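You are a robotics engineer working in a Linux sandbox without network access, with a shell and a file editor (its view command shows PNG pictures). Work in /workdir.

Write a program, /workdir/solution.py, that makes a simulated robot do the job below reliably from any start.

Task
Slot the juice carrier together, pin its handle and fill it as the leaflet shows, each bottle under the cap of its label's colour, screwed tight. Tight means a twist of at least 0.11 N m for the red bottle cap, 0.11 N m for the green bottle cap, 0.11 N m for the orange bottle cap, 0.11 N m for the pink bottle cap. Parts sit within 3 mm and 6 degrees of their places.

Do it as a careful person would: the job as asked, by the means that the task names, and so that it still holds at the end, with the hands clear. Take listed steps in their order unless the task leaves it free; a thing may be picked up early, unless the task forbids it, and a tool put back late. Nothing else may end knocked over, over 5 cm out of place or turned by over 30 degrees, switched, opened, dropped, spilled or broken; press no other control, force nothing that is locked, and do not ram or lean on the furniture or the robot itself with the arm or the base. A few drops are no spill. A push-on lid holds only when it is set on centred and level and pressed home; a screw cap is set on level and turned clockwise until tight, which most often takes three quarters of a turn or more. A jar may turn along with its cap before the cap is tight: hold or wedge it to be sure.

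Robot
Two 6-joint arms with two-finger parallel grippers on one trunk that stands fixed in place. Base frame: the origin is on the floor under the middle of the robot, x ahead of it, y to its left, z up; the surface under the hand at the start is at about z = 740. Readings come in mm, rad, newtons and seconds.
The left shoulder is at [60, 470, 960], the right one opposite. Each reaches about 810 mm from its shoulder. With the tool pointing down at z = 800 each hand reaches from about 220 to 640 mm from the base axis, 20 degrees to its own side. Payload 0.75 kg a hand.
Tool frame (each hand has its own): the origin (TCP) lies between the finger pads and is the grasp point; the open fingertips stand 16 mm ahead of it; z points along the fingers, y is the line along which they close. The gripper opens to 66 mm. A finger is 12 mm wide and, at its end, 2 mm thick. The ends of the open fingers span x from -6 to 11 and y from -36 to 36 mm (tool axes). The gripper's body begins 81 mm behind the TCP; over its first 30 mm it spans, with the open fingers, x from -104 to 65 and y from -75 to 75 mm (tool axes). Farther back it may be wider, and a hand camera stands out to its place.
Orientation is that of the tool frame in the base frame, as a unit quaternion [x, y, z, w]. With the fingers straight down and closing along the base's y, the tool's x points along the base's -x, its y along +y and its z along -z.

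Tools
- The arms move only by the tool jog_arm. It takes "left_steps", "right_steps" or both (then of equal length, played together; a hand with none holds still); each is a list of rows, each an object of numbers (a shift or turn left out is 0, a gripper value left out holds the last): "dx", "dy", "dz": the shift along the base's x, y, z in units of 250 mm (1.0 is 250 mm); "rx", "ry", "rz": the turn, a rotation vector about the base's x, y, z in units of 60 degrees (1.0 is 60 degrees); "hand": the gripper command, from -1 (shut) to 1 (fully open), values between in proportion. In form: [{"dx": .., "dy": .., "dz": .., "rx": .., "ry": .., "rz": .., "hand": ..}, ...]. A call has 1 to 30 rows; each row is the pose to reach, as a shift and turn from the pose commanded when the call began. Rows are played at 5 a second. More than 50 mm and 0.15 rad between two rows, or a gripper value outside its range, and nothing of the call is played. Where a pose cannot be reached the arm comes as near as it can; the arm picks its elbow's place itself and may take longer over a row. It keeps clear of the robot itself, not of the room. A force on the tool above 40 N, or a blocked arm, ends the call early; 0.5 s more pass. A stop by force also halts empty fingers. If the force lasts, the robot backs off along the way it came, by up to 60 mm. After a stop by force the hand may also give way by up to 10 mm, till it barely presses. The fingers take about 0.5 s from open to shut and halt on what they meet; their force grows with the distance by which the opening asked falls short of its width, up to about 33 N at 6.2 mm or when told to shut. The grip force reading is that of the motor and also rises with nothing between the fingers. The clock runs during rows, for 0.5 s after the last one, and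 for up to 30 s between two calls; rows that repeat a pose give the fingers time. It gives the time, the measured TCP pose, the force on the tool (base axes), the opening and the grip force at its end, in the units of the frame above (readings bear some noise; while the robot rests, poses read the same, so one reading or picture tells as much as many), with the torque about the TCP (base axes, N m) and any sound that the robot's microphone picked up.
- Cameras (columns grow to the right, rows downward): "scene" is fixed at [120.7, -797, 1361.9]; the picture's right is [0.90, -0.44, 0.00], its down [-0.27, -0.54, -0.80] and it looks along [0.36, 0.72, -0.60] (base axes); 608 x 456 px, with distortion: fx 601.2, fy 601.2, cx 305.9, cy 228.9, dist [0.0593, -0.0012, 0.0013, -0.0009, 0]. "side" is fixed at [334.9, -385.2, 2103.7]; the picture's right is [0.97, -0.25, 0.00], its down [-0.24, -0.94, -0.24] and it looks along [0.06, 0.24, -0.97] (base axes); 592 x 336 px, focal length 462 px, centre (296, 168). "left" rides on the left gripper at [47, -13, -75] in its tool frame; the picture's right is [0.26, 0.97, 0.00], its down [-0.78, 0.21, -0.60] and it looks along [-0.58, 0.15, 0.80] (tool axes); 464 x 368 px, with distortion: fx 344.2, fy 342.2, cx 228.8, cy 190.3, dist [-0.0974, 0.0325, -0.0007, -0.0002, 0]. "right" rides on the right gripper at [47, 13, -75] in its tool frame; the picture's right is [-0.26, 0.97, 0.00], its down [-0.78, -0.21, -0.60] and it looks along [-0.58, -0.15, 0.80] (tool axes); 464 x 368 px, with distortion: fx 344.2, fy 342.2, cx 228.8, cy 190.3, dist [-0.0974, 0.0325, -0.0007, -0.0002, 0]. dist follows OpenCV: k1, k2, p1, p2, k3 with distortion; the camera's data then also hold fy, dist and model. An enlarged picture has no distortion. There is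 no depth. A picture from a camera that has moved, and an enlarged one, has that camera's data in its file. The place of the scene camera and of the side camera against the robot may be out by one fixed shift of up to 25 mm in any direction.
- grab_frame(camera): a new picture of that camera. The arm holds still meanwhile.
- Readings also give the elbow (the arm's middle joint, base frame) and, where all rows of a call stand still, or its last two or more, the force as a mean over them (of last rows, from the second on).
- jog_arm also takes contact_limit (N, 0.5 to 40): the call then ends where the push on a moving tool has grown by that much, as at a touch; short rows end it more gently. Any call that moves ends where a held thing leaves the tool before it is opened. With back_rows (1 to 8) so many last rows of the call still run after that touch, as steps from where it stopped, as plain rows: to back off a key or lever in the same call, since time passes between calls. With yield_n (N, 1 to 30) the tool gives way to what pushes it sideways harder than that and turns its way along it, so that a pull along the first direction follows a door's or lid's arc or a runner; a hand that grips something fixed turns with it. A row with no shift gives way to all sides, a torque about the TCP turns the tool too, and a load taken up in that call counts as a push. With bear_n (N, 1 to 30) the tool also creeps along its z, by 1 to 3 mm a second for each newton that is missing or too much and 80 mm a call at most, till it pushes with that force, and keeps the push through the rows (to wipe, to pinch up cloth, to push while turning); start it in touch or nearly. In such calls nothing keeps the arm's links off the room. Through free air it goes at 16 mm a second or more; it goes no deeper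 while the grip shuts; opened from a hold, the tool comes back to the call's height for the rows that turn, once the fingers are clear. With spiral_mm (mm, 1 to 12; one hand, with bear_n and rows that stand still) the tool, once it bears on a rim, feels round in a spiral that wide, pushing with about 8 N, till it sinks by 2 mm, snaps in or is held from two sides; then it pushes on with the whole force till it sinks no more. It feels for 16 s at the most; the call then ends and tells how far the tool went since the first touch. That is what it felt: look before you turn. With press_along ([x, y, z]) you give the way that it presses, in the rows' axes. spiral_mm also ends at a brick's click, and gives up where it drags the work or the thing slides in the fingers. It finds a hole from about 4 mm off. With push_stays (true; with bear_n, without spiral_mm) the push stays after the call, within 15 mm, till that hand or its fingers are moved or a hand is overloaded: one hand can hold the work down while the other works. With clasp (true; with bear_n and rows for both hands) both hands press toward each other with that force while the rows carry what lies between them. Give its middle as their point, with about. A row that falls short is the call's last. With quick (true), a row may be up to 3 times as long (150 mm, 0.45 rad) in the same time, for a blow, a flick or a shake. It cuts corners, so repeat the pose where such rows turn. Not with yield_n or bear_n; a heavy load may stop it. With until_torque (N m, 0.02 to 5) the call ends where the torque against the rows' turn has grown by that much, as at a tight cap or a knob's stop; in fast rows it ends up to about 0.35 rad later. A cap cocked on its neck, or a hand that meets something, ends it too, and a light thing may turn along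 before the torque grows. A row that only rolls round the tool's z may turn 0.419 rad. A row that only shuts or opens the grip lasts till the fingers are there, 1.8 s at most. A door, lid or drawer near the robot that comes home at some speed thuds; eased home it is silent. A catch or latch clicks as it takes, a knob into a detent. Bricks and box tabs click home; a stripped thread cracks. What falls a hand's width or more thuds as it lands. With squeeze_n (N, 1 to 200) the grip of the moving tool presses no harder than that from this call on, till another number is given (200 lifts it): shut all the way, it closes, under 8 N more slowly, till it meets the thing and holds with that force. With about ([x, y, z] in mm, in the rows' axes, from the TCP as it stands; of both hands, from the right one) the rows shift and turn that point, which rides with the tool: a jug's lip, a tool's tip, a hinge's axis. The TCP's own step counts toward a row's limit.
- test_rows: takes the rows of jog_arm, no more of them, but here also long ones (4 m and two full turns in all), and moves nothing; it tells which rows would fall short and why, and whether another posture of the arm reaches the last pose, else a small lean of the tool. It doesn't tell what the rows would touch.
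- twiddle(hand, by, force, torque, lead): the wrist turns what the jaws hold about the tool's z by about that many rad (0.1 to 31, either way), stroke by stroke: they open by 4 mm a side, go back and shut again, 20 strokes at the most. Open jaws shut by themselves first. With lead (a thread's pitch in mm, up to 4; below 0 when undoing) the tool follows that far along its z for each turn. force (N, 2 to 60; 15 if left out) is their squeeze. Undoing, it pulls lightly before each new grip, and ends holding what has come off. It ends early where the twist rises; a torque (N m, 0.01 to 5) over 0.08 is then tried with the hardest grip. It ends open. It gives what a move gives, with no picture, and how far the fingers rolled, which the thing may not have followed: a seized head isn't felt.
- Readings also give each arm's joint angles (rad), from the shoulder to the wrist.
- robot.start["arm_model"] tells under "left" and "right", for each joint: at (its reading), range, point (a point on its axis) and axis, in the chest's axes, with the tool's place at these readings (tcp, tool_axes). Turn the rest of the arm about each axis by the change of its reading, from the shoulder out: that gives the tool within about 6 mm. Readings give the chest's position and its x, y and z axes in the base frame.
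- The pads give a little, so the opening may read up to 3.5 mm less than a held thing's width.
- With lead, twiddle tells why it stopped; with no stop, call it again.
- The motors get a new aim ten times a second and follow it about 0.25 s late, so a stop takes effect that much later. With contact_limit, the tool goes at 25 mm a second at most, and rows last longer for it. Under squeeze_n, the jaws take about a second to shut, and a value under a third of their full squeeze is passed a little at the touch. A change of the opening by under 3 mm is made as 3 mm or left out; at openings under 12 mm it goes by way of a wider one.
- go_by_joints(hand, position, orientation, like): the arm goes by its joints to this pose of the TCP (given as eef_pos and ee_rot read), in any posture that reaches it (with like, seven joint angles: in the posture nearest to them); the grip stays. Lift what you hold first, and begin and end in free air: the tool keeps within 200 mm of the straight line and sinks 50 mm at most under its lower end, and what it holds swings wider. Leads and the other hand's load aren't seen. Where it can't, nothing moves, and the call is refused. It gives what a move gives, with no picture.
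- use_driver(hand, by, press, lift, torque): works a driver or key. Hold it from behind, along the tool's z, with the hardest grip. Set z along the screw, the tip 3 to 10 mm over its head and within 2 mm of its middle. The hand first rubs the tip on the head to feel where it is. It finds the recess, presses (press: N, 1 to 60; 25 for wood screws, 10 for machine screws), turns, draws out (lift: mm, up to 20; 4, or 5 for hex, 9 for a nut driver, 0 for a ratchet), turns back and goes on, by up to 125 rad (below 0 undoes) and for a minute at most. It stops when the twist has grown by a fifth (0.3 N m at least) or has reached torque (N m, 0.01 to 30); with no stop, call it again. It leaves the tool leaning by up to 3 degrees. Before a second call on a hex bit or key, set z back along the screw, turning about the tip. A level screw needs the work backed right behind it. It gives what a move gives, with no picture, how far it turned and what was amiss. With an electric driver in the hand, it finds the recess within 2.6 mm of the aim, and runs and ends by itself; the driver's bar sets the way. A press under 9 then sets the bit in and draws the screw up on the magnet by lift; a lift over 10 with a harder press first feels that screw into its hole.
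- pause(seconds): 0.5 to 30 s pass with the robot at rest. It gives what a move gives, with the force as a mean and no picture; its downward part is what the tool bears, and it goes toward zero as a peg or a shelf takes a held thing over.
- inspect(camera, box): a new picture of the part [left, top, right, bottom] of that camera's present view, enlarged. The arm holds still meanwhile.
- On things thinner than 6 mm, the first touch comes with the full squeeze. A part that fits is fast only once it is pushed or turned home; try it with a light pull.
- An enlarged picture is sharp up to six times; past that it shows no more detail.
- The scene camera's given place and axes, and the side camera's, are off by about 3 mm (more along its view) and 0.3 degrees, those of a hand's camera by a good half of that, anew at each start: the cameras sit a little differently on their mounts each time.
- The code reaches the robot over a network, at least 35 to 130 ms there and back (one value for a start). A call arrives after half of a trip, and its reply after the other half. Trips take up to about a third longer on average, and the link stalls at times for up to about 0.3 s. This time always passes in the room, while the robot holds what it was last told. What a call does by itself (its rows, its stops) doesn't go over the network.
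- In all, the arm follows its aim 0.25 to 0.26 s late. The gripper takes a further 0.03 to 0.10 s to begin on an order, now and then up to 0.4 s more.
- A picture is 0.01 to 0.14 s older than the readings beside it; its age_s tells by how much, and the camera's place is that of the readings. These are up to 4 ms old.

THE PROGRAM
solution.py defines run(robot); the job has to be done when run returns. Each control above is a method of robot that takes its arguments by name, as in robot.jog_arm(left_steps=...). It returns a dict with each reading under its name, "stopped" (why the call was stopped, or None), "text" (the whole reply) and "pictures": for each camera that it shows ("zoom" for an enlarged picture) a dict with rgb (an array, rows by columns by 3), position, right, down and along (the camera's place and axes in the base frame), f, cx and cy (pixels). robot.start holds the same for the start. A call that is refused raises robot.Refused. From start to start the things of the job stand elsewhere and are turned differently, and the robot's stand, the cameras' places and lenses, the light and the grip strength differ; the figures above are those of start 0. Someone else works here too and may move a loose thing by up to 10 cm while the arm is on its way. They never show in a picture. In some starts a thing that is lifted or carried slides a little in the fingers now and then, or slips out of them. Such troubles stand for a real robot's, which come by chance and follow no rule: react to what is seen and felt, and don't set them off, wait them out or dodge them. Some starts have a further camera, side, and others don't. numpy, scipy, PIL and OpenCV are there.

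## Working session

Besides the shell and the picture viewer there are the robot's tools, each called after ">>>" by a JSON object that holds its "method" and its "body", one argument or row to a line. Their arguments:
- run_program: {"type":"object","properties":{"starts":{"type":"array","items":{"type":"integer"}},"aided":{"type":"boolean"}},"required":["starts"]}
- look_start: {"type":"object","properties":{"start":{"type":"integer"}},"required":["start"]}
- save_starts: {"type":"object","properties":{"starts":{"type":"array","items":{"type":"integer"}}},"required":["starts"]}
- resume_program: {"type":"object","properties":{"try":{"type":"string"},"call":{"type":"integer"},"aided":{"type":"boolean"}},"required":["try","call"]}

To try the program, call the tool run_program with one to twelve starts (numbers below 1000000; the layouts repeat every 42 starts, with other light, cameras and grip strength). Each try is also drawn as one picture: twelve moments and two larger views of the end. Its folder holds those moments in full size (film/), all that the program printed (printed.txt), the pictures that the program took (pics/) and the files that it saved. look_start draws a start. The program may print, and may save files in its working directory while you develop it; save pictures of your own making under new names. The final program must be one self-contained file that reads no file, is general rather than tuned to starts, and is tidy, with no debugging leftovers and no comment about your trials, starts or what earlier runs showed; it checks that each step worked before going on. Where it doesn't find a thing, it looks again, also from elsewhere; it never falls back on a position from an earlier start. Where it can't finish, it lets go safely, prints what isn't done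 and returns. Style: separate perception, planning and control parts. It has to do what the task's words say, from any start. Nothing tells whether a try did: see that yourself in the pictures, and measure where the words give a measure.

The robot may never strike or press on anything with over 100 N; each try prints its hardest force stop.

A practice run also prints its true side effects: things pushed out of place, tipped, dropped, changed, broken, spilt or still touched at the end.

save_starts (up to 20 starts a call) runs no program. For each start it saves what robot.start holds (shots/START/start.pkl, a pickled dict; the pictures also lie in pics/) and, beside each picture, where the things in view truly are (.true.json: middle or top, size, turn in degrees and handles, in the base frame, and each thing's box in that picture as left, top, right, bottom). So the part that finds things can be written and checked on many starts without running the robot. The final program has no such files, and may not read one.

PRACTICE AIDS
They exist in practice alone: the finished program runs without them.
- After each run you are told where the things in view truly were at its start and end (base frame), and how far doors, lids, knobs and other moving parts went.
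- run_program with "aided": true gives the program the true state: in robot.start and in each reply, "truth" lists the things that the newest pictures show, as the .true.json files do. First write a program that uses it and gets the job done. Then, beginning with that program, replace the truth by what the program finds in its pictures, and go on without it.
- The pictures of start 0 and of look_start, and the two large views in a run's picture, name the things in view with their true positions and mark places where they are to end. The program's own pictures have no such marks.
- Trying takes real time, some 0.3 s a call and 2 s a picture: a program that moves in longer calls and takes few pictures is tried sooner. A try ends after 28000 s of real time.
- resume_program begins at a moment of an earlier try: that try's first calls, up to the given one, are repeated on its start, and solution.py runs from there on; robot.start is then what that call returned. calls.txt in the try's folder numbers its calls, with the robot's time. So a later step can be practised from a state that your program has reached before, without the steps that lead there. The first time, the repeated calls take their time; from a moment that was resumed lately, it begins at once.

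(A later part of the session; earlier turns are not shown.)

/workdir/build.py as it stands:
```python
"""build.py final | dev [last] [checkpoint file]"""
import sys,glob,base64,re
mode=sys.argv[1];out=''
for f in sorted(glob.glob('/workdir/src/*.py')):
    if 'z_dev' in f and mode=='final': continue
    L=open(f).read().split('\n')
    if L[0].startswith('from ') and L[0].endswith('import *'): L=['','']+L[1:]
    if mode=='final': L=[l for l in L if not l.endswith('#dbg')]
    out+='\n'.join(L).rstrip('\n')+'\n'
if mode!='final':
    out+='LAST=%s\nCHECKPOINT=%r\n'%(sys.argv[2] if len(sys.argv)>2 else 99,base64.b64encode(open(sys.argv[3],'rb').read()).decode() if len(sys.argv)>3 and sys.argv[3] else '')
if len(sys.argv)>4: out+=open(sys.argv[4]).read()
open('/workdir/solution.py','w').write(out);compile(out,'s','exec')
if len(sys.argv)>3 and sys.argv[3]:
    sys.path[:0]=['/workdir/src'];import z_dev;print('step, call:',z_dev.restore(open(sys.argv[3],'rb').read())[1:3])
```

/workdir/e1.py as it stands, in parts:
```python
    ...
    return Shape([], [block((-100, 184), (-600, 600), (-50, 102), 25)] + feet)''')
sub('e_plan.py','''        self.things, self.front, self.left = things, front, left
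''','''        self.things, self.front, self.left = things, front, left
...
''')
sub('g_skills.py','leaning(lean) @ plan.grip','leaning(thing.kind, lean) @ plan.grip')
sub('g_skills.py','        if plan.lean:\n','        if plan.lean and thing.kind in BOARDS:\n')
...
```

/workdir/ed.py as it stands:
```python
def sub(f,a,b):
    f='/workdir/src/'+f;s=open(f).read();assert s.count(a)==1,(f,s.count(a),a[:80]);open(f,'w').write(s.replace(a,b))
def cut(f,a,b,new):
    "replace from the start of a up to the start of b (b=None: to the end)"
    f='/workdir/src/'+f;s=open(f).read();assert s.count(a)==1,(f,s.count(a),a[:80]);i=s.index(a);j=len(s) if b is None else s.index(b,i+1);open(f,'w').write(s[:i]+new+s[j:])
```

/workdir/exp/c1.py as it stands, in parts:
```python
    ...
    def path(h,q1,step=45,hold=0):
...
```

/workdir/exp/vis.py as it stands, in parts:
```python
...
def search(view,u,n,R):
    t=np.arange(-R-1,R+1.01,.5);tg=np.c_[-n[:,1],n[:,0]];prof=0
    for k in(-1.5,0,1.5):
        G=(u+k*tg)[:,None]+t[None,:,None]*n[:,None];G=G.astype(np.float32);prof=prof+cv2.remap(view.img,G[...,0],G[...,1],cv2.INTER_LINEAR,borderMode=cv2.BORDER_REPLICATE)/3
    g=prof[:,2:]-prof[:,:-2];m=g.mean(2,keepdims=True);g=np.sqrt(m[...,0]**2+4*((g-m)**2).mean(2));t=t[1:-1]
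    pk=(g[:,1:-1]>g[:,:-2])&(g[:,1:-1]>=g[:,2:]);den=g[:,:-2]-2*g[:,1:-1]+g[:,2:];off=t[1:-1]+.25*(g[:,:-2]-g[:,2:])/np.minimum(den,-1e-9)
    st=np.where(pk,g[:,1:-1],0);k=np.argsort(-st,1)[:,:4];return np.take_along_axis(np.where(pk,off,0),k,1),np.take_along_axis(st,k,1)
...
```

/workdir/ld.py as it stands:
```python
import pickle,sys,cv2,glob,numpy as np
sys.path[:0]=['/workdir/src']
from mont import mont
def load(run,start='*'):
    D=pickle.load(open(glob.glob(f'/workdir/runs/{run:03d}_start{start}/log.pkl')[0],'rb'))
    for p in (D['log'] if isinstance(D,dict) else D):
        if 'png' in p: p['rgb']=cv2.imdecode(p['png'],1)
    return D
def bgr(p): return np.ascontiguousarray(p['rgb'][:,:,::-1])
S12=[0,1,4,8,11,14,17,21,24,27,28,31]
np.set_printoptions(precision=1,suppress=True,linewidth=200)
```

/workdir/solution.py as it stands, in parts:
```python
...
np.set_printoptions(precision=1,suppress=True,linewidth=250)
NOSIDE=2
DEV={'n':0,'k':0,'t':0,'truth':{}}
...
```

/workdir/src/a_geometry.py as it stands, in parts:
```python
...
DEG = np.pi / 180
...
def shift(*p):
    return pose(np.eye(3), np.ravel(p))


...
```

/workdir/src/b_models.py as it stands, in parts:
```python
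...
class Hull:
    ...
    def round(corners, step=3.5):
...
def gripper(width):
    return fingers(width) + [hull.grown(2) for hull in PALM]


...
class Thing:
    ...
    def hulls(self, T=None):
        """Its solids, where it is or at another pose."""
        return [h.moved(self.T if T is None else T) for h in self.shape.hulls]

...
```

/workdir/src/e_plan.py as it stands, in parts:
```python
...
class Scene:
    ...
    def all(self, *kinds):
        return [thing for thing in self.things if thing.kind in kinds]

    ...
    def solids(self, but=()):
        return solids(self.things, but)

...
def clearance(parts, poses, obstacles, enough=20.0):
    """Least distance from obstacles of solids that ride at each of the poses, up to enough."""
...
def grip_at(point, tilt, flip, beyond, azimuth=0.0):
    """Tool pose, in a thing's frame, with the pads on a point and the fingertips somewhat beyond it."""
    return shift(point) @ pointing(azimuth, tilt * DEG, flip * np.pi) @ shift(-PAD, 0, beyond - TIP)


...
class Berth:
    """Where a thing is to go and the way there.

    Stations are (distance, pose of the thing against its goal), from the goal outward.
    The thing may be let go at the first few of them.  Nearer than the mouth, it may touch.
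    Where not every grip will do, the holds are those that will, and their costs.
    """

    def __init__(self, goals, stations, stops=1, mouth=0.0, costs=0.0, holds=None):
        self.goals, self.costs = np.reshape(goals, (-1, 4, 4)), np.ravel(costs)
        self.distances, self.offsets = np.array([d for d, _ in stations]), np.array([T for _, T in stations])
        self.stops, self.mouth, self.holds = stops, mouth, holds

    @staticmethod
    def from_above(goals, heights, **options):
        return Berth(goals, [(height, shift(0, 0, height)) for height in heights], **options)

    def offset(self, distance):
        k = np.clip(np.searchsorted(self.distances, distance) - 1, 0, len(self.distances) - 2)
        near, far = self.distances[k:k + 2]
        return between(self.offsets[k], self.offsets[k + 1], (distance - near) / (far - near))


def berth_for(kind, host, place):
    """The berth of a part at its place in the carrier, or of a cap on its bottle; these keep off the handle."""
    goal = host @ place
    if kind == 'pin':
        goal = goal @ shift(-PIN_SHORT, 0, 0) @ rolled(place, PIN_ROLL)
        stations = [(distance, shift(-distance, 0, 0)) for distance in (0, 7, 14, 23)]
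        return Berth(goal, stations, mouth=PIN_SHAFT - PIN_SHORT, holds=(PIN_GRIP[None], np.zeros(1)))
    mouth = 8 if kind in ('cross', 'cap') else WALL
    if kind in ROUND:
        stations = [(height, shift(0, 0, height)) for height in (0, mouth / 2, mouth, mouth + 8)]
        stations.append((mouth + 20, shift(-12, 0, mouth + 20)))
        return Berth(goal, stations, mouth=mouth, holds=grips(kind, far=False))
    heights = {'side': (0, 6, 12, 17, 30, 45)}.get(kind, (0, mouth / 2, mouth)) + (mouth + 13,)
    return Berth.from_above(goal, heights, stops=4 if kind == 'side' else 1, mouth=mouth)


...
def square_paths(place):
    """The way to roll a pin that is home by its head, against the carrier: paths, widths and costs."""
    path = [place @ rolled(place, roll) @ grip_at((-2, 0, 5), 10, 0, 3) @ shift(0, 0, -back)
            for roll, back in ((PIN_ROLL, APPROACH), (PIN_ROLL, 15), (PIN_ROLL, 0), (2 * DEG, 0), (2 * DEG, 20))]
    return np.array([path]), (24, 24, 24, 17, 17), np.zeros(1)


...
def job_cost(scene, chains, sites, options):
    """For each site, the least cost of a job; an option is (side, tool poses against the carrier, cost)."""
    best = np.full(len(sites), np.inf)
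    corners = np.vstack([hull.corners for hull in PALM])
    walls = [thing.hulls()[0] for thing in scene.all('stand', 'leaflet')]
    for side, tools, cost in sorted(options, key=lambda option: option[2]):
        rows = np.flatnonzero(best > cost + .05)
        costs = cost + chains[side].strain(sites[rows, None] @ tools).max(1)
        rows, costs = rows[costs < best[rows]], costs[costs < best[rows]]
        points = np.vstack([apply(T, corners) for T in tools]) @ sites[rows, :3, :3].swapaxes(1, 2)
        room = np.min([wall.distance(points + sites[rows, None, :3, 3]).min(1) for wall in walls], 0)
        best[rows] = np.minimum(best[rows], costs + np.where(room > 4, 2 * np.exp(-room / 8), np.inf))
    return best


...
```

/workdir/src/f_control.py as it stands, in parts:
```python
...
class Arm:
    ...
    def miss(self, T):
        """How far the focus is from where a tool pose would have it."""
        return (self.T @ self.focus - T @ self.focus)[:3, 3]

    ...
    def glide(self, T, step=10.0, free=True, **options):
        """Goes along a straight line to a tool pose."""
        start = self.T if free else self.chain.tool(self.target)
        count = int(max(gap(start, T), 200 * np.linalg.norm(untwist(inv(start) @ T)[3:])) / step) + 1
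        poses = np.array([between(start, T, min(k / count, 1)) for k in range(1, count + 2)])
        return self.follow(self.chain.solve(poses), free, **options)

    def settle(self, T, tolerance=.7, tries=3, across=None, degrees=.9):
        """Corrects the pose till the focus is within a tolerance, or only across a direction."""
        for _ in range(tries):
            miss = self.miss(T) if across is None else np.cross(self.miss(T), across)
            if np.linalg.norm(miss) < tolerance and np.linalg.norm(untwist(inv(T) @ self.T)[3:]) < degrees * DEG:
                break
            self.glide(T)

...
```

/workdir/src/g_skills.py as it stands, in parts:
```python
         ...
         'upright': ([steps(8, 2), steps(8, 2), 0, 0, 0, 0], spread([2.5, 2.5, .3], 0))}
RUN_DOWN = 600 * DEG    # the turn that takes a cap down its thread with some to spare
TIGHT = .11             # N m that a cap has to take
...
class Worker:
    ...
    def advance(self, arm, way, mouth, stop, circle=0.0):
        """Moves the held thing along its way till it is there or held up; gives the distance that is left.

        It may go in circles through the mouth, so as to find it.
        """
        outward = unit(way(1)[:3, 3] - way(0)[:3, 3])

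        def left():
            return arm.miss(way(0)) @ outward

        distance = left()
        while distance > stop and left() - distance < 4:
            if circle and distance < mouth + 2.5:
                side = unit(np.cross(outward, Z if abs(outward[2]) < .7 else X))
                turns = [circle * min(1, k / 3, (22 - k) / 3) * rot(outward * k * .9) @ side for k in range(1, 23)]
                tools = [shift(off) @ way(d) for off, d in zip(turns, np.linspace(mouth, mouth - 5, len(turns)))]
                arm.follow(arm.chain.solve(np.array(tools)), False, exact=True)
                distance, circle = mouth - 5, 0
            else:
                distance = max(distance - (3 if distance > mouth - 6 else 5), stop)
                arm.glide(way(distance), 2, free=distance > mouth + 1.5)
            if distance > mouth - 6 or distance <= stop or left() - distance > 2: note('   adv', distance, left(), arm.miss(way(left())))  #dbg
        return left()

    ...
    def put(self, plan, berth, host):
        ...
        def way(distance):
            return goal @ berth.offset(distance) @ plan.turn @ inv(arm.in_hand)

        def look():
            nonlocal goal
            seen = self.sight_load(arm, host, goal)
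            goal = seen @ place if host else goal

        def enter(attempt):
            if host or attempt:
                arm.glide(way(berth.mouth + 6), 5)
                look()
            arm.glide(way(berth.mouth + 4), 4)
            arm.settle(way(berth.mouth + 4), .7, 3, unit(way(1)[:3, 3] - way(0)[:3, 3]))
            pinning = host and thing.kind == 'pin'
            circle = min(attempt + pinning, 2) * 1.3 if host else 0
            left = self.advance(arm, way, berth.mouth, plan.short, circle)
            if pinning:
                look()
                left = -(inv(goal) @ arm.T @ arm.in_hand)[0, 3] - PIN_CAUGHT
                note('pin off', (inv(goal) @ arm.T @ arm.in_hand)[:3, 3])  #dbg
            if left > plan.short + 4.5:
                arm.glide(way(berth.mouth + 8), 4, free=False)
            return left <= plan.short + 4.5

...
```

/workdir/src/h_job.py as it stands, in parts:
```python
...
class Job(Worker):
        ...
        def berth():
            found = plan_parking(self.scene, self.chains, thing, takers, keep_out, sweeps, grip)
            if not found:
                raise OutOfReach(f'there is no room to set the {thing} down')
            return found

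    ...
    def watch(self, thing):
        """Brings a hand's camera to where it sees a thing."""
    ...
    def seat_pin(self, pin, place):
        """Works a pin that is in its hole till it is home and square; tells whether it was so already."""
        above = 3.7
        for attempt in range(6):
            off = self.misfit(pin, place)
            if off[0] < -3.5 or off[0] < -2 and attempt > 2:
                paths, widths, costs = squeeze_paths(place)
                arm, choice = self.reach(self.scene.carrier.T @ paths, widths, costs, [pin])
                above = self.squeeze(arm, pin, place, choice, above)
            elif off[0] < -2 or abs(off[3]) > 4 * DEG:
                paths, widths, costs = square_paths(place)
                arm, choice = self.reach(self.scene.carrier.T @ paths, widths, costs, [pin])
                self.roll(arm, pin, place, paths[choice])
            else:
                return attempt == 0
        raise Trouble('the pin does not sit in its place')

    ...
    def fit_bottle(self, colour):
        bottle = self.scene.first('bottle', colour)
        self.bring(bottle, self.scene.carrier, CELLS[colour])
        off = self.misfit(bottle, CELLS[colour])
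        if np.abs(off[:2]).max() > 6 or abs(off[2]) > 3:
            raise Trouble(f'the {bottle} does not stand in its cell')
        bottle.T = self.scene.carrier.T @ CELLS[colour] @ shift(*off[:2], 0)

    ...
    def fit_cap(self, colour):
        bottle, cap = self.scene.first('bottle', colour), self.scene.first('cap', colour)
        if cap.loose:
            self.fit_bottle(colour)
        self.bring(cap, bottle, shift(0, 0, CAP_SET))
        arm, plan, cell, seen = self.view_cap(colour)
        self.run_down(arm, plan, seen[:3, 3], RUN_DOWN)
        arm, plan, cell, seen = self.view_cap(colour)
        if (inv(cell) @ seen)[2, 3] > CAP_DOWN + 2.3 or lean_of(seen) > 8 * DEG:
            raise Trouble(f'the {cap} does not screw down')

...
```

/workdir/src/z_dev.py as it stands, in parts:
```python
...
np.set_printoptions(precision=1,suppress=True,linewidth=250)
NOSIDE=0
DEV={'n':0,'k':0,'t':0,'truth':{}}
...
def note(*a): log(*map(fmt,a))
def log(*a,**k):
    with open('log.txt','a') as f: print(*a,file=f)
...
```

```bash
cd /workdir && cat > /tmp/e.py <<'E'
import sys; sys.path[:0]=['/workdir']
from ed import *
# strangers in site ranking
sub('e_plan.py',"""    walls = [thing.hulls()[0] for thing in scene.all('stand', 'leaflet')]
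""","""    walls = [thing.hulls()[0] for thing in scene.all('stand', 'leaflet')]
    hand, strangers = gripper(40), solids(scene.all('stranger'))
""")
sub('e_plan.py',"""        best[rows] = np.minimum(best[rows], costs + np.where(room > 4""","""        room = np.minimum(room, 2 + 3 * clearance(hand, sites[rows, None] @ tools, strangers, 12).min(1))
        best[rows] = np.minimum(best[rows], costs + np.where(room > 4""")
# deeper grip for rolling
sub('e_plan.py',"grip_at((-2, 0, 5), 10, 0, 3) @ shift(0, 0, -back)","grip_at((-2, 0, 5), 10, 0, 4.3) @ shift(0, 0, -back)")
sub('h_job.py',"""            if off[0] < -3.5 or off[0] < -2 and attempt > 2:
""","""            slack = attempt / 5
            if off[0] < -3.5:
""")
sub('h_job.py',"""            elif off[0] < -2 or abs(off[3]) > 4 * DEG:""","""            elif off[0] < -2 - .7 * slack or abs(off[3]) > (4 + 1.5 * slack) * DEG:""")
sub('h_job.py',"""        if cap.loose:
            self.fit_bottle(colour)""","""        if cap.loose:
            self.watch(bottle)
            self.fit_bottle(colour)""")
# throat
sub('e_plan.py',"""    The thing may be let go at the first few of them.  Nearer than the mouth, it may touch.
""","""    The thing may be let go at the first few of them.  Nearer than the mouth, it may touch;
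    nearer than the throat, its own notches begin to take hold.
""")
sub('e_plan.py',"stops=1, mouth=0.0, costs=0.0, holds=None):","stops=1, mouth=0.0, throat=0.0, costs=0.0, holds=None):")
sub('e_plan.py',"self.stops, self.mouth, self.holds = stops, mouth, holds","self.stops, self.mouth, self.throat, self.holds = stops, mouth, throat, holds")
sub('e_plan.py',"stops=4 if kind == 'side' else 1, mouth=mouth)","stops=4 if kind == 'side' else 1, mouth=mouth, throat=31 * (kind != 'cross'))")
sub('g_skills.py',"""        distance = left()
        while distance > stop and left() - distance < 4:
""","""        def held_up():
            lag, aside = left() - distance, np.linalg.norm(arm.miss(way(left())))
            return lag > 7 or lag > 4 and before - left() < 2 or aside > 4 and before > distance and distance < mouth

        distance = before = left()
        while distance > stop and not held_up():
            before = left()
""")
sub('g_skills.py',"(3 if distance > mouth - 6 else 5), stop)","(3 if distance > mouth - 11 else 5), stop)")
sub('g_skills.py',"""        def enter(attempt):
""","""        def interlock():
            \"\"\"Works a board's notches down; drawn far back, a board that has jammed would take others along.\"\"\"
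            for _ in range(4):
                look()
                arm.settle(way(berth.throat), 1.0, 2, Z)
                if self.advance(arm, way, berth.throat, plan.short) < max(plan.short + 4.5, INTERLOCKED):
                    return True
                note('jam')  #dbg
                arm.glide(way(berth.throat), 2, free=False)
            return False

        def enter(attempt):
""")
sub('g_skills.py',"""            left = self.advance(arm, way, berth.mouth, plan.short, circle)
""","""            left = self.advance(arm, way, berth.mouth, max(plan.short, berth.throat), circle)
            if berth.throat and left < berth.throat + 7 and interlock():
                return True
""")
sub('g_skills.py',"""RUN_DOWN = ""","""INTERLOCKED = 19.0      # how far a board may stand proud for its notches to guide it the rest of the way
RUN_DOWN = """)
E
python /tmp/e.py && sed -n '/def advance/,/def put_back/p' src/g_skills.py
```

```text
    def advance(self, arm, way, mouth, stop, circle=0.0):
        """Moves the held thing along its way till it is there or held up; gives the distance that is left.

        It may go in circles through the mouth, so as to find it.
        """
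        outward = unit(way(1)[:3, 3] - way(0)[:3, 3])

        def left():
            return arm.miss(way(0)) @ outward

        def held_up():
            lag, aside = left() - distance, np.linalg.norm(arm.miss(way(left())))
            return lag > 7 or lag > 4 and before - left() < 2 or aside > 4 and before > distance and distance < mouth

        distance = before = left()
        while distance > stop and not held_up():
            before = left()
            if circle and distance < mouth + 2.5:
                side = unit(np.cross(outward, Z if abs(outward[2]) < .7 else X))
                turns = [circle * min(1, k / 3, (22 - k) / 3) * rot(outward * k * .9) @ side for k in range(1, 23)]
                tools = [shift(off) @ way(d) for off, d in zip(turns, np.linspace(mouth, mouth - 5, len(turns)))]
                arm.follow(arm.chain.solve(np.array(tools)), False, exact=True)
                distance, circle = mouth - 5, 0
            else:
                distance = max(distance - (3 if distance > mouth - 11 else 5), stop)
                arm.glide(way(distance), 2, free=distance > mouth + 1.5)
            if distance > mouth - 6 or distance <= stop or left() - distance > 2: note('   adv', distance, left(), arm.miss(way(left())))  #dbg
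        return left()

    def press(self, arm, force):
        """Pushes down with a force that grows and eases off again."""
        for share in (.5, 1, 0):
            arm.follow([arm.target] * 2, False, -Z * force * share)

    def put(self, plan, berth, host):
        """Brings the held thing into its berth, which rides with a host or else is on the table."""
        arm = self.arms[plan.side]
        thing = arm.held
        place = inv(host.T) @ plan.goal if host else None
        goal = plan.goal

        def way(distance):
            return goal @ berth.offset(distance) @ plan.turn @ inv(arm.in_hand)

        def look():
            nonlocal goal
            seen = self.sight_load(arm, host, goal)
            goal = seen @ place if host else goal

        def interlock():
            """Works a board's notches down; drawn far back, a board that has jammed would take others along."""
            for _ in range(4):
                look()
                arm.settle(way(berth.throat), 1.0, 2, Z)
                if self.advance(arm, way, berth.throat, plan.short) < max(plan.short + 4.5, INTERLOCKED):
                    return True
                note('jam')  #dbg
                arm.glide(way(berth.throat), 2, free=False)
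            return False

        def enter(attempt):
            if host or attempt:
                arm.glide(way(berth.mouth + 6), 5)
                look()
            arm.glide(way(berth.mouth + 4), 4)
            arm.settle(way(berth.mouth + 4), .7, 3, unit(way(1)[:3, 3] - way(0)[:3, 3]))
            pinning = host and thing.kind == 'pin'
            circle = min(attempt + pinning, 2) * 1.3 if host else 0
            left = self.advance(arm, way, berth.mouth, max(plan.short, berth.throat), circle)
            if berth.throat and left < berth.throat + 7 and interlock():
                return True
            if pinning:
                look()
                left = -(inv(goal) @ arm.T @ arm.in_hand)[0, 3] - PIN_CAUGHT
                note('pin off', (inv(goal) @ arm.T @ arm.in_hand)[:3, 3])  #dbg
            if left > plan.short + 4.5:
                arm.glide(way(berth.mouth + 8), 4, free=False)
            return left <= plan.short + 4.5

        self.go(arm, arm.chain.solve(way(berth.distances[-1])))
        try:
            look()
            if not any(enter(attempt) for attempt in range(5)):
                raise Trouble(f'the {thing} does not go in')
        except Trouble:
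            if arm.held:
                arm.glide(way(berth.distances[-1]), 4, free=False)
            raise
        if not plan.short and thing.kind != 'pin':
            self.press(arm, 4)
        thing.T = goal @ plan.turn if host else levelled(thing, arm.T @ arm.in_hand)

    def put_back(self, arm):
```

```bash
cd /workdir && python - <<'E'
import re,glob,numpy as np,collections
D=collections.defaultdict(list)
for f in glob.glob('runs/0[34][015]_start*/log.txt'):
    kind=None
    for l in open(f):
        m=re.search(r'load (?:\w+ )?(cross|side|handle|pin|bottle|cap) ',l)
        if m: kind=m.group(1)
        m=re.match(r'\s+adv (\S+) (\S+) \[(.*)\]',l)
        if m and kind: D[kind].append(np.linalg.norm([float(x) for x in m.group(3).split()]))
for k,v in D.items(): print(k,len(v),np.percentile(v,[50,90,99]).round(1),np.sort(v)[-6:].round(1))
E
```

```text
cross 500 [0.8 2.2 4.3] [4.3 4.3 5.3 5.4 5.4 5.5]
side 375 [1.1 2.6 4.1] [3.6 4.  4.1 4.1 4.6 4.8]
handle 271 [1.4 2.8 6. ] [5.1 5.1 5.9 6.2 6.5 7.2]
bottle 506 [1.4 2.7 4.4] [4.4 4.5 4.6 4.8 5.2 5.9]
pin 216 [0.8 2.  2.9] [2.4 2.7 2.7 3.  3.5 3.8]
cap 465 [1.  2.2 3.8] [3.7 4.  4.2 4.5 4.6 4.9]
```

```bash
cd /workdir && cat > /tmp/e.py <<'E'
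import sys; sys.path[:0]=['/workdir']
from ed import *
sub('g_skills.py',"def advance(self, arm, way, mouth, stop, circle=0.0):","def advance(self, arm, way, mouth, stop, circle=0.0, stray=np.inf):")
sub('g_skills.py',"""        It may go in circles through the mouth, so as to find it.
""","""        It may go in circles through the mouth, so as to find it, and may stop where it is pushed astray.
""")
sub('g_skills.py',"or aside > 4 and before > distance and distance < mouth","or aside > stray and distance < mouth - 2")
sub('g_skills.py',"if self.advance(arm, way, berth.throat, plan.short) < max","if self.advance(arm, way, berth.throat, plan.short, stray=4.2) < max")
E
python /tmp/e.py && cat t5.py | head -60
```

```text
from dbg import *
import builtins,time,traceback
builtins.note=lambda *a:None;builtins.dump=lambda *a,**k:None;builtins.DEV={'n':0};builtins.traceback=traceback
from h_job import *
def P(*a): print(*a,end=' ',flush=True)
def world(s):
    W=pickle.load(open(f'old/world{s}.pkl','rb'));th=[Thing(k,T,c) for k,T,c in W['things']]+[Thing('stand',flat(0,0))]
    return Scene(th,*W['table']),{h:Chain(h,W['errors'][h]) for h in SIDES}
class A:
    def __init__(s,side,ch): s.side=side;s.chain=ch;s.held=None
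class Dry(Job):
    def __init__(s,sc,ch): s.scene=sc;s.ch=ch;s.arms={h:A(h,ch[h]) for h in ch};s.busy=None;s.n=0
    chains=property(lambda s:s.ch)
    def survey(s): pass
    def refresh(s): pass
    def relocate(s,t): pass
    def retire(s): pass
    def watch(s,t): pass
    def recover(s,t,a): P('!!',repr(t));Job.recover(s,t,a)
    def take(s,t,plan): s.arms[plan.side].held=t;t.T=t.T@plan.likeness;return True
    def put(s,plan,berth,host):
        t=s.arms[plan.side].held;t.T=plan.goal@plan.turn;s.n+=not host
        P(('%s%.1f' if host else '(%s %%s%%.1f)'%t)%(plan.side[0],plan.cost))
    def let_go(s,arm): arm.held=None
    def drag(s,plan): s.n+=1;T=plan.sites[-1]@flat(*np.random.randn(3)*[1.5,1.5,.02],0);s.scene.move_carrier(T);P('=>[%d %d %d]%s%.1f'%(*T[:2,3],yaw_of(T)/DEG,plan.side[0],plan.cost));return True
    def misfit(s,part,place):
        part.k=getattr(part,'k',0)+1
        return np.array([-13,0,0,.3,0,0])*[part.k<2,1,1,part.k in(1,2,4),1,1]*(part.kind=='pin')
    def squeeze(s,arm,pin,place,choice,above): pin.T=s.scene.carrier.T@place@rolled(place,PIN_ROLL);P('<%s>'%arm.side[0]);return above
    def roll(s,arm,*a): P('<%s>'%arm.side[0])
    def view_cap(s,colour,down=False):
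        b,c=s.scene.first('bottle',colour),s.scene.first('cap',colour);c.T=b.T@shift(0,0,CAP_DOWN);plan=plan_strokes(s.scene,s.chains,b,c)
        if plan is None: raise OutOfReach('turn')
        return None,plan,b.T,c.T
    def run_down(s,arm,plan,*a): P('%s%.1fw%.0f'%(plan.side[0],plan.cost,plan.sweep/DEG))
    def tighten_cap(s,c): pass
    def centre_bottle(s,*a): pass
    def check_bottles(s): pass
if __name__=='__main__':
  for s in (map(int,sys.argv[1:]) if sys.argv[1:] else S12):
    j=Dry(*world(s));t0=time.time();T=j.scene.carrier.T;P(s,'[%d %d %d]'%(*T[:2,3],yaw_of(T)/DEG))
    for d,*step in j.steps():
        if 'reach' in d: P('|')
        try: j.carry_out(*step)
        except Trouble as e: P('FAILED',d,e);break
    print('extra',j.n,'%.0fs'%(time.time()-t0))
```

```bash
cd /workdir && (python t5.py 13 > /tmp/a13.txt 2>&1 & python t5.py 11 > /tmp/a11.txt 2>&1; wait); cat /tmp/a13.txt /tmp/a11.txt
```

```text
13 [441 32 -88] | l0.8 l1.0 l1.4 l2.3 l3.4 l0.8 | l1.3 <l> <l> | (pink bottle r1.1) r1.4 <r> <r> | (red cap r1.6) =>[407 -69 -135]r1.5 r0.8 r0.5 r1.3 l1.2 r1.7 r3.1w30 r1.9 r2.6w35 r1.8 l2.5w45 r1.8 r2.7w45 <l> <r> extra 3 81s
11 [370 48 -91] | l0.7 l0.7 l0.8 l2.5 l3.3 l0.4 | (pin r3.1) l2.2 <l> <l> | (pin l5.1) r3.5 <r> <r> | (pink bottle r1.4) (red bottle r1.0) =>[361 -66 -123]r1.1 r0.7 r0.7 r0.6 l0.9 r1.9 r3.0w40 r4.7 r2.5w40 r1.7 l2.5w45 r1.5 r2.6w40 <l> <r> extra 5 67s
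```

```bash
cd /workdir && sed -i 's/^NOSIDE=0/NOSIDE=2/' src/z_dev.py && python build.py dev && sed -i 's/^NOSIDE=2/NOSIDE=0/' src/z_dev.py && rm -rf /tmp/dry && mkdir /tmp/dry && cp -r src t5.py dbg.py ld.py /tmp/dry/ 2>/dev/null; head -5 dbg.py; (setsid nohup sh -c 'sleep 420; cd /workdir; nice -n 19 python t5.py 0 1 2 3 4 5 6 7 8 9 10 12 14 15 16 17 18 19 20 21 22 23 24 25 26 27 28 29 30 31 > /tmp/dry.txt 2>&1' >/dev/null 2>&1 &)
```

```text
from ld import *
from c_vision import *
def mkview(p,cal):
    h=p['cam'];v=View(p,h);v.p=p;v.joints=NOMINAL[h].solve(v.given@inv(NOMINAL[h].mount)) if h in SIDES else None;repose(v,cal);return v
def repose(v,cal):
```

>>> {"method": "run_program", "body": {
  "starts": [52,55,59,64,65,66,67],
  "aided": true
}}

```text
start 52: the program ran to its end; ended at 2860 s after 1922 calls; force stops 2, the hardest at 40 N; side effects: none; picture: runs/042_start52/film.png
truly, at the start (base frame, mm): carrier floor middle [446.0, 94.0, 762.0], turned -94.0 degrees; cross board middle [343.0, 343.0, 775.0], turned -95.0 degrees; cross board middle [377.0, 340.0, 775.0], turned -95.0 degrees; cross board middle [411.0, 337.0, 775.0], turned -95.0 degrees; side board middle [444.0, 334.0, 770.0], turned -95.0 degrees; side board middle [478.0, 331.0, 770.0], turned -95.0 degrees; handle board middle [512.0, 328.0, 814.0], turned -95.0 degrees; locking pin middle [572.0, 180.0, 748.0], turned 176.0 degrees; locking pin middle [278.0, 58.0, 748.0], turned -101.0 degrees; pomegranate juice bottle middle [311.0, -131.0, 788.0], turned -167.0 degrees; apple juice bottle middle [581.0, 84.0, 788.0], turned 83.0 degrees; orange juice bottle middle [510.0, -131.0, 788.0], turned 71.0 degrees; raspberry juice bottle middle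 [306.0, -57.0, 788.0], turned -45.0 degrees; red bottle cap middle [558.0, -41.0, 747.0], turned 32.0 degrees; green bottle cap middle [445.0, -92.0, 747.0], turned -113.0 degrees; orange bottle cap middle [426.0, -209.0, 747.0], turned -172.0 degrees
truly, at the end (base frame, mm): carrier floor middle [349.0, -63.0, 762.0], turned -109.0 degrees; cross board middle [366.0, -14.0, 778.0], turned 161.0 degrees; cross board middle [349.0, -63.0, 778.0], turned 161.0 degrees; cross board middle [332.0, -112.0, 778.0], turned 161.0 degrees; side board middle [300.0, -46.0, 782.0], turned -109.0 degrees; side board middle [398.0, -81.0, 782.0], turned -109.0 degrees; handle board middle [349.0, -64.0, 826.0], turned -109.0 degrees; locking pin middle [369.0, 19.0, 771.0], turned -110.0 degrees; locking pin middle [313.0, -140.0, 771.0], turned -107.0 degrees; pomegranate juice bottle middle [333.0, -31.0, 805.0], turned -31.0 degrees; apple juice bottle middle [316.0, -80.0, 805.0], turned -4.0 degrees; orange juice bottle middle [382.0, -47.0, 805.0], turned 48.0 degrees; raspberry juice bottle middle [365.0, -96.0, 805.0], turned -87.0 degrees; red bottle cap middle [333.0, -31.0, 849.0], turned 87.0 degrees; green bottle cap middle [316.0, -80.0, 848.0], turned 180.0 degrees; orange bottle cap middle [382.0, -47.0, 849.0], turned 89.0 degrees
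side camera ignored
== end call 1922 t 2859.8 real 3151 peak MB 447 now 323 cpu 173

start 55: the program ran to its end; ended at 1609 s after 1059 calls; force stops 0; side effects: none; picture: runs/042_start55/film.png
truly, at the start (base frame, mm): carrier floor middle [441.0, 31.0, 762.0], turned -88.0 degrees; cross board middle [377.0, 294.0, 775.0], turned -96.0 degrees; cross board middle [411.0, 291.0, 775.0], turned -96.0 degrees; cross board middle [445.0, 287.0, 775.0], turned -96.0 degrees; side board middle [479.0, 284.0, 770.0], turned -96.0 degrees; side board middle [513.0, 280.0, 770.0], turned -96.0 degrees; handle board middle [546.0, 277.0, 814.0], turned -96.0 degrees; locking pin middle [421.0, -156.0, 748.0], turned -161.0 degrees; locking pin middle [317.0, 140.0, 748.0], turned 150.0 degrees; pomegranate juice bottle middle [642.0, -206.0, 788.0], turned -131.0 degrees; apple juice bottle middle [560.0, 100.0, 788.0], turned 160.0 degrees; orange juice bottle middle [301.0, -1.0, 788.0], turned -171.0 degrees; raspberry juice bottle middle [362.0, -126.0, 788.0], turned -169.0 degrees; red bottle cap middle [292.0, -71.0, 747.0], turned 174.0 degrees; green bottle cap middle [311.0, 64.0, 747.0], turned 180.0 degrees; orange bottle cap middle [315.0, -287.0, 747.0], turned -137.0 degrees
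truly, at the end (base frame, mm): carrier floor middle [410.0, -162.0, 762.0], turned -14.0 degrees; cross board middle [360.0, -150.0, 778.0], turned -104.0 degrees; cross board middle [410.0, -162.0, 778.0], turned -104.0 degrees; cross board middle [460.0, -175.0, 778.0], turned 76.0 degrees; side board middle [398.0, -213.0, 782.0], turned -14.0 degrees; side board middle [423.0, -112.0, 782.0], turned -14.0 degrees; handle board middle [410.0, -162.0, 826.0], turned -14.0 degrees; locking pin middle [489.0, -191.0, 771.0], turned -15.0 degrees; locking pin middle [326.0, -150.0, 771.0], turned -13.0 degrees; pomegranate juice bottle middle [379.0, -183.0, 805.0], turned -77.0 degrees; apple juice bottle middle [430.0, -196.0, 805.0], turned 168.0 degrees; orange juice bottle middle [392.0, -134.0, 805.0], turned 53.0 degrees; raspberry juice bottle middle [441.0, -146.0, 805.0], turned 19.0 degrees; red bottle cap middle [292.0, -71.0, 747.0], turned 174.0 degrees; green bottle cap middle [311.0, 64.0, 747.0], turned 180.0 degrees; orange bottle cap middle [392.0, -134.0, 849.0], turned 101.0 degrees
side camera ignored
FAILED screwing the orange cap on <run_path>.Trouble: the fingers missed the cap
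== end call 1059 t 1608.9 real 1725 peak MB 368 now 311 cpu 144

start 59: the program ran to its end; ended at 2636 s after 1860 calls; force stops 1, the hardest at 40 N; side effects: none; picture: runs/042_start59/film.png
truly, at the start (base frame, mm): carrier floor middle [486.0, -138.0, 762.0], turned -93.0 degrees; cross board middle [410.0, 92.0, 775.0], turned -91.0 degrees; cross board middle [444.0, 91.0, 775.0], turned -91.0 degrees; cross board middle [478.0, 91.0, 775.0], turned -91.0 degrees; side board middle [512.0, 90.0, 770.0], turned -91.0 degrees; side board middle [546.0, 90.0, 770.0], turned -91.0 degrees; handle board middle [580.0, 89.0, 814.0], turned -91.0 degrees; locking pin middle [371.0, -522.0, 748.0], turned -174.0 degrees; locking pin middle [416.0, -367.0, 748.0], turned -102.0 degrees; pomegranate juice bottle middle [293.0, -298.0, 788.0], turned 172.0 degrees; apple juice bottle middle [587.0, -371.0, 788.0], turned 40.0 degrees; orange juice bottle middle [369.0, -116.0, 788.0], turned -108.0 degrees; raspberry juice bottle middle [637.0, -152.0, 788.0], turned -178.0 degrees; red bottle cap middle [694.0, -435.0, 747.0], turned -102.0 degrees; green bottle cap middle [548.0, -453.0, 747.0], turned 144.0 degrees; orange bottle cap middle [606.0, -293.0, 747.0], turned 50.0 degrees
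truly, at the end (base frame, mm): carrier floor middle [376.0, -146.0, 762.0], turned -78.0 degrees; cross board middle [365.0, -94.0, 778.0], turned -168.0 degrees; cross board middle [376.0, -145.0, 778.0], turned -168.0 degrees; cross board middle [387.0, -196.0, 778.0], turned -168.0 degrees; side board middle [325.0, -156.0, 782.0], turned -78.0 degrees; side board middle [427.0, -134.0, 782.0], turned -78.0 degrees; handle board middle [376.0, -145.0, 826.0], turned -78.0 degrees; locking pin middle [384.0, -230.0, 771.0], turned -77.0 degrees; locking pin middle [351.0, -65.0, 771.0], turned -77.0 degrees; pomegranate juice bottle middle [346.0, -126.0, 805.0], turned 5.0 degrees; apple juice bottle middle [356.0, -177.0, 805.0], turned -140.0 degrees; orange juice bottle middle [396.0, -114.0, 805.0], turned -151.0 degrees; raspberry juice bottle middle [407.0, -165.0, 805.0], turned -149.0 degrees; red bottle cap middle [346.0, -126.0, 849.0], turned -83.0 degrees; green bottle cap middle [356.0, -177.0, 848.0], turned -172.0 degrees; orange bottle cap middle [396.0, -114.0, 849.0], turned -47.0 degrees
side camera ignored
== end call 1860 t 2636.0 real 2973 peak MB 379 now 279 cpu 138

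start 64: the program ran to its end; ended at 3117 s after 2156 calls; force stops 4, the hardest at 44 N; side effects: none; picture: runs/042_start64/film.png
truly, at the start (base frame, mm): carrier floor middle [527.0, -26.0, 762.0], turned -92.0 degrees; cross board middle [316.0, 235.0, 775.0], turned -90.0 degrees; cross board middle [350.0, 235.0, 775.0], turned -90.0 degrees; cross board middle [384.0, 235.0, 775.0], turned -90.0 degrees; side board middle [418.0, 235.0, 770.0], turned -90.0 degrees; side board middle [452.0, 236.0, 770.0], turned -90.0 degrees; handle board middle [486.0, 236.0, 814.0], turned -90.0 degrees; locking pin middle [279.0, -82.0, 748.0], turned -71.0 degrees; locking pin middle [383.0, 0.0, 748.0], turned 92.0 degrees; pomegranate juice bottle middle [607.0, -348.0, 788.0], turned 57.0 degrees; apple juice bottle middle [441.0, -231.0, 788.0], turned -170.0 degrees; orange juice bottle middle [334.0, -189.0, 788.0], turned -177.0 degrees; raspberry juice bottle middle [353.0, -265.0, 788.0], turned -146.0 degrees; red bottle cap middle [319.0, 59.0, 747.0], turned 33.0 degrees; green bottle cap middle [284.0, -19.0, 747.0], turned 161.0 degrees; orange bottle cap middle [576.0, -197.0, 747.0], turned -65.0 degrees
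truly, at the end (base frame, mm): carrier floor middle [374.0, -44.0, 762.0], turned -128.0 degrees; cross board middle [406.0, -2.0, 778.0], turned 142.0 degrees; cross board middle [374.0, -43.0, 778.0], turned 142.0 degrees; cross board middle [343.0, -85.0, 778.0], turned 142.0 degrees; side board middle [334.0, -11.0, 782.0], turned -128.0 degrees; side board middle [416.0, -75.0, 782.0], turned -128.0 degrees; handle board middle [375.0, -43.0, 826.0], turned -128.0 degrees; locking pin middle [316.0, -105.0, 771.0], turned -128.0 degrees; locking pin middle [389.0, 35.0, 765.0], turned -129.0 degrees; pomegranate juice bottle middle [371.0, -7.0, 805.0], turned -149.0 degrees; apple juice bottle middle [338.0, -47.0, 805.0], turned -115.0 degrees; orange juice bottle middle [411.0, -39.0, 805.0], turned 141.0 degrees; raspberry juice bottle middle [380.0, -79.0, 805.0], turned 101.0 degrees; red bottle cap middle [371.0, -7.0, 849.0], turned 152.0 degrees; green bottle cap middle [338.0, -47.0, 848.0], turned 170.0 degrees; orange bottle cap middle [411.0, -39.0, 849.0], turned 83.0 degrees
side camera ignored
== end call 2156 t 3117.2 real 3330 peak MB 369 now 325 cpu 178

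start 65: the program ran to its end; ended at 2647 s after 1824 calls; force stops 0; side effects: none; picture: runs/042_start65/film.png
truly, at the start (base frame, mm): carrier floor middle [518.0, 14.0, 762.0], turned -177.0 degrees; cross board middle [463.0, 264.0, 775.0], turned -89.0 degrees; cross board middle [497.0, 265.0, 775.0], turned -89.0 degrees; cross board middle [531.0, 265.0, 775.0], turned -89.0 degrees; side board middle [565.0, 266.0, 770.0], turned -89.0 degrees; side board middle [599.0, 266.0, 770.0], turned -89.0 degrees; handle board middle [633.0, 266.0, 814.0], turned -89.0 degrees; locking pin middle [380.0, -72.0, 748.0], turned -25.0 degrees; locking pin middle [342.0, 107.0, 748.0], turned -32.0 degrees; pomegranate juice bottle middle [574.0, -167.0, 788.0], turned 128.0 degrees; apple juice bottle middle [492.0, -132.0, 788.0], turned 101.0 degrees; orange juice bottle middle [428.0, -156.0, 788.0], turned -123.0 degrees; raspberry juice bottle middle [558.0, -101.0, 788.0], turned 162.0 degrees; red bottle cap middle [391.0, 157.0, 747.0], turned 0.0 degrees; green bottle cap middle [361.0, -261.0, 747.0], turned 100.0 degrees; orange bottle cap middle [436.0, -271.0, 747.0], turned -32.0 degrees
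truly, at the end (base frame, mm): carrier floor middle [394.0, -65.0, 762.0], turned -134.0 degrees; cross board middle [430.0, -28.0, 778.0], turned -43.0 degrees; cross board middle [394.0, -66.0, 778.0], turned -43.0 degrees; cross board middle [358.0, -104.0, 778.0], turned -43.0 degrees; side board middle [356.0, -30.0, 782.0], turned 46.0 degrees; side board middle [432.0, -102.0, 782.0], turned 46.0 degrees; handle board middle [394.0, -66.0, 826.0], turned 46.0 degrees; locking pin middle [330.0, -120.0, 771.0], turned -134.0 degrees; locking pin middle [446.0, 1.0, 771.0], turned -134.0 degrees; pomegranate juice bottle middle [394.0, -29.0, 805.0], turned -90.0 degrees; apple juice bottle middle [357.0, -67.0, 805.0], turned -145.0 degrees; orange juice bottle middle [430.0, -64.0, 805.0], turned 120.0 degrees; raspberry juice bottle middle [395.0, -101.0, 805.0], turned 158.0 degrees; red bottle cap middle [394.0, -29.0, 848.0], turned 111.0 degrees; green bottle cap middle [357.0, -67.0, 848.0], turned 145.0 degrees; orange bottle cap middle [430.0, -64.0, 849.0], turned -160.0 degrees
side camera ignored
== end call 1824 t 2647.2 real 2884 peak MB 409 now 320 cpu 176

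start 66: the program ran to its end; ended at 806 s after 586 calls; force stops 0; side effects: none; picture: runs/042_start66/film.png
truly, at the start (base frame, mm): carrier floor middle [419.0, -63.0, 762.0], turned -162.0 degrees; cross board middle [307.0, 153.0, 775.0], turned -80.0 degrees; cross board middle [340.0, 159.0, 775.0], turned -80.0 degrees; cross board middle [374.0, 165.0, 775.0], turned -80.0 degrees; side board middle [407.0, 171.0, 770.0], turned -80.0 degrees; side board middle [441.0, 177.0, 770.0], turned -80.0 degrees; handle board middle [474.0, 183.0, 814.0], turned -80.0 degrees; locking pin middle [230.0, 120.0, 748.0], turned 163.0 degrees; locking pin middle [234.0, -256.0, 748.0], turned 89.0 degrees; pomegranate juice bottle middle [332.0, -369.0, 788.0], turned 159.0 degrees; apple juice bottle middle [485.0, -310.0, 788.0], turned 9.0 degrees; orange juice bottle middle [527.0, -413.0, 788.0], turned -135.0 degrees; raspberry juice bottle middle [644.0, -300.0, 788.0], turned -100.0 degrees; red bottle cap middle [266.0, -199.0, 747.0], turned 80.0 degrees; green bottle cap middle [210.0, -83.0, 747.0], turned 95.0 degrees; orange bottle cap middle [251.0, -300.0, 747.0], turned 57.0 degrees
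truly, at the end (base frame, mm): carrier floor middle [426.0, -150.0, 762.0], turned -45.0 degrees; cross board middle [390.0, -113.0, 778.0], turned -135.0 degrees; cross board middle [426.0, -150.0, 778.0], turned 45.0 degrees; cross board middle [463.0, -187.0, 778.0], turned -135.0 degrees; side board middle [389.0, -187.0, 782.0], turned 135.0 degrees; side board middle [463.0, -114.0, 782.0], turned 135.0 degrees; handle board middle [426.0, -151.0, 826.0], turned 135.0 degrees; locking pin middle [230.0, 120.0, 748.0], turned 163.0 degrees; locking pin middle [350.0, -111.0, 769.0], turned -38.0 degrees; pomegranate juice bottle middle [332.0, -369.0, 788.0], turned 159.0 degrees; apple juice bottle middle [485.0, -310.0, 788.0], turned 9.0 degrees; orange juice bottle middle [527.0, -413.0, 788.0], turned -135.0 degrees; raspberry juice bottle middle [644.0, -300.0, 788.0], turned -100.0 degrees; red bottle cap middle [313.0, -278.0, 747.0], turned 80.0 degrees; green bottle cap middle [664.0, -434.0, 747.0], turned -58.0 degrees; orange bottle cap middle [251.0, -300.0, 747.0], turned 57.0 degrees
FAILED pushing pin 1 home <run_path>.Trouble: the fingers met something on their way in
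== end call 586 t 806.0 real 850 peak MB 416 now 317 cpu 89

start 67: the program ran to its end; ended at 1754 s after 1210 calls; force stops 0; side effects: none; picture: runs/042_start67/film.png
truly, at the start (base frame, mm): carrier floor middle [450.0, 12.0, 762.0], turned -90.0 degrees; cross board middle [300.0, 242.0, 775.0], turned -91.0 degrees; cross board middle [334.0, 241.0, 775.0], turned -91.0 degrees; cross board middle [368.0, 241.0, 775.0], turned -91.0 degrees; side board middle [402.0, 241.0, 770.0], turned -91.0 degrees; side board middle [436.0, 240.0, 770.0], turned -91.0 degrees; handle board middle [470.0, 240.0, 814.0], turned -91.0 degrees; locking pin middle [276.0, -50.0, 748.0], turned -58.0 degrees; locking pin middle [321.0, 30.0, 748.0], turned 107.0 degrees; pomegranate juice bottle middle [417.0, -247.0, 788.0], turned -178.0 degrees; apple juice bottle middle [544.0, -250.0, 788.0], turned 177.0 degrees; orange juice bottle middle [575.0, -101.0, 788.0], turned -98.0 degrees; raspberry juice bottle middle [551.0, -324.0, 788.0], turned -142.0 degrees; red bottle cap middle [417.0, -148.0, 747.0], turned -127.0 degrees; green bottle cap middle [348.0, -205.0, 747.0], turned 152.0 degrees; orange bottle cap middle [483.0, -217.0, 747.0], turned 4.0 degrees
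truly, at the end (base frame, mm): carrier floor middle [357.0, -46.0, 762.0], turned -121.0 degrees; cross board middle [384.0, -1.0, 778.0], turned 149.0 degrees; cross board middle [358.0, -46.0, 778.0], turned 149.0 degrees; cross board middle [331.0, -91.0, 778.0], turned -31.0 degrees; side board middle [313.0, -19.0, 782.0], turned -121.0 degrees; side board middle [403.0, -73.0, 782.0], turned 59.0 degrees; handle board middle [357.0, -46.0, 826.0], turned -121.0 degrees; locking pin middle [307.0, -113.0, 771.0], turned -122.0 degrees; locking pin middle [393.0, 31.0, 771.0], turned -122.0 degrees; pomegranate juice bottle middle [350.0, -12.0, 805.0], turned -143.0 degrees; apple juice bottle middle [321.0, -54.0, 805.0], turned 101.0 degrees; orange juice bottle middle [399.0, -36.0, 805.0], turned -109.0 degrees; raspberry juice bottle middle [488.0, -290.0, 758.0], turned -112.0 degrees; red bottle cap middle [417.0, -148.0, 747.0], turned -127.0 degrees; green bottle cap middle [348.0, -205.0, 747.0], turned 152.0 degrees; orange bottle cap middle [399.0, -36.0, 849.0], turned -104.0 degrees
FAILED screwing the pink cap on <run_path>.Trouble: the pink cap is nowhere to be seen
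== end call 1210 t 1754.0 real 1753 peak MB 421 now 310 cpu 151
```

```bash
cd /workdir && cat /tmp/dry.txt | cut -c1-330; for s in 52 55 59 64 65 66 67; do echo "=== $s"; grep -E "TROUBLE|!c|FAILED|moved|jam" runs/042_start$s/log.txt | cut -c1-150; done
```

```text
=== 52
jam
   !c1278 jog_arm stopped in row 7 (right hand): the force on the tool passed its limit at 40 N (the readings are from after the stop); the commanded 
   !c1475 jog_arm stopped in row 7 (left hand): the force on the tool passed its limit at 40 N (the readings are from after the stop); the commanded p
TROUBLE 0 Missing('the green cap is not where it should be') 1874 (check_bottles) (seating)
=== 55
TROUBLE 0 Trouble('the orange cap does not screw down') 922 (carry_out) (fit_cap)
TROUBLE 1 Trouble('the orange cap does not screw down') 1005 (carry_out) (fit_cap)
TROUBLE 2 Trouble('the fingers missed the cap') 1025 (run_down) (grip_cap)
TROUBLE 3 Trouble('the fingers missed the cap') 1040 (run_down) (grip_cap)
TROUBLE 4 Trouble('the fingers missed the cap') 1059 (run_down) (grip_cap)
=== 59
   !c559 jog_arm stopped in row 1 (right hand): the force on the tool passed its limit at 40 N (the readings are from after the stop); the commanded p
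=== 64
   !c1309 jog_arm stopped in row 7 (left hand): the force on the tool passed its limit at 40 N (the readings are from after the stop); the commanded p
   !c1320 jog_arm stopped in row 7 (left hand): the force on the tool passed its limit at 40 N (the readings are from after the stop); the commanded p
   !c1542 jog_arm stopped in row 7 (right hand): the force on the tool passed its limit at 44 N (the readings are from after the stop); the commanded 
   !c1553 jog_arm stopped in row 7 (right hand): the force on the tool passed its limit at 40 N (the readings are from after the stop); the commanded 
TROUBLE 0 Trouble('the fingers met something on their way in') 1830 (squeeze) (close_in)
TROUBLE 1 OutOfReach('the pin cannot be reached') 1837 (seat_pin) (reach)
=== 65
moved? red bottle ['scene']
=== 66
jam
jam
TROUBLE 0 OutOfReach('the pin cannot be reached') 483 (seat_pin) (reach)
TROUBLE 1 Trouble('the fingers met something on their way in') 528 (squeeze) (close_in)
TROUBLE 2 Trouble('the fingers met something on their way in') 547 (squeeze) (close_in)
TROUBLE 3 Trouble('the fingers met something on their way in') 567 (squeeze) (close_in)
TROUBLE 4 Trouble('the fingers met something on their way in') 586 (squeeze) (close_in)
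=== 67
   !c128 jog_arm stopped in row 5 (left hand): the held thing left the tool; the commanded pose is now the measured one ['stopped in row 5 (left hand)
TROUBLE 0 Missing('the cross is not where it should be') 128 (follow) (send)
jam
   !c623 jog_arm stopped in row 4 (right hand): the held thing left the tool; the commanded pose is now the measured one ['stopped in row 4 (right han
TROUBLE 0 Missing('the pink bottle is not where it should be') 623 (follow) (send)
moved? pink cap ['side']
TROUBLE 0 Trouble('the pink bottle does not stand in its cell') 983 (fit_cap) (fit_bottle)
TROUBLE 1 Trouble('the pink bottle does not stand in its cell') 991 (fit_cap) (fit_bottle)
TROUBLE 2 Missing('the pink cap is not where it should be') 1084 (view_cap) (seating)
TROUBLE 3 Trouble('the pink cap is nowhere to be seen') 1163 (transfer) (relocate)
moved? pink cap ['scene']
TROUBLE 4 Trouble('the pink cap is nowhere to be seen') 1210 (refresh) (relocate)cat: /tmp/dry.txt: No such file or directory
```

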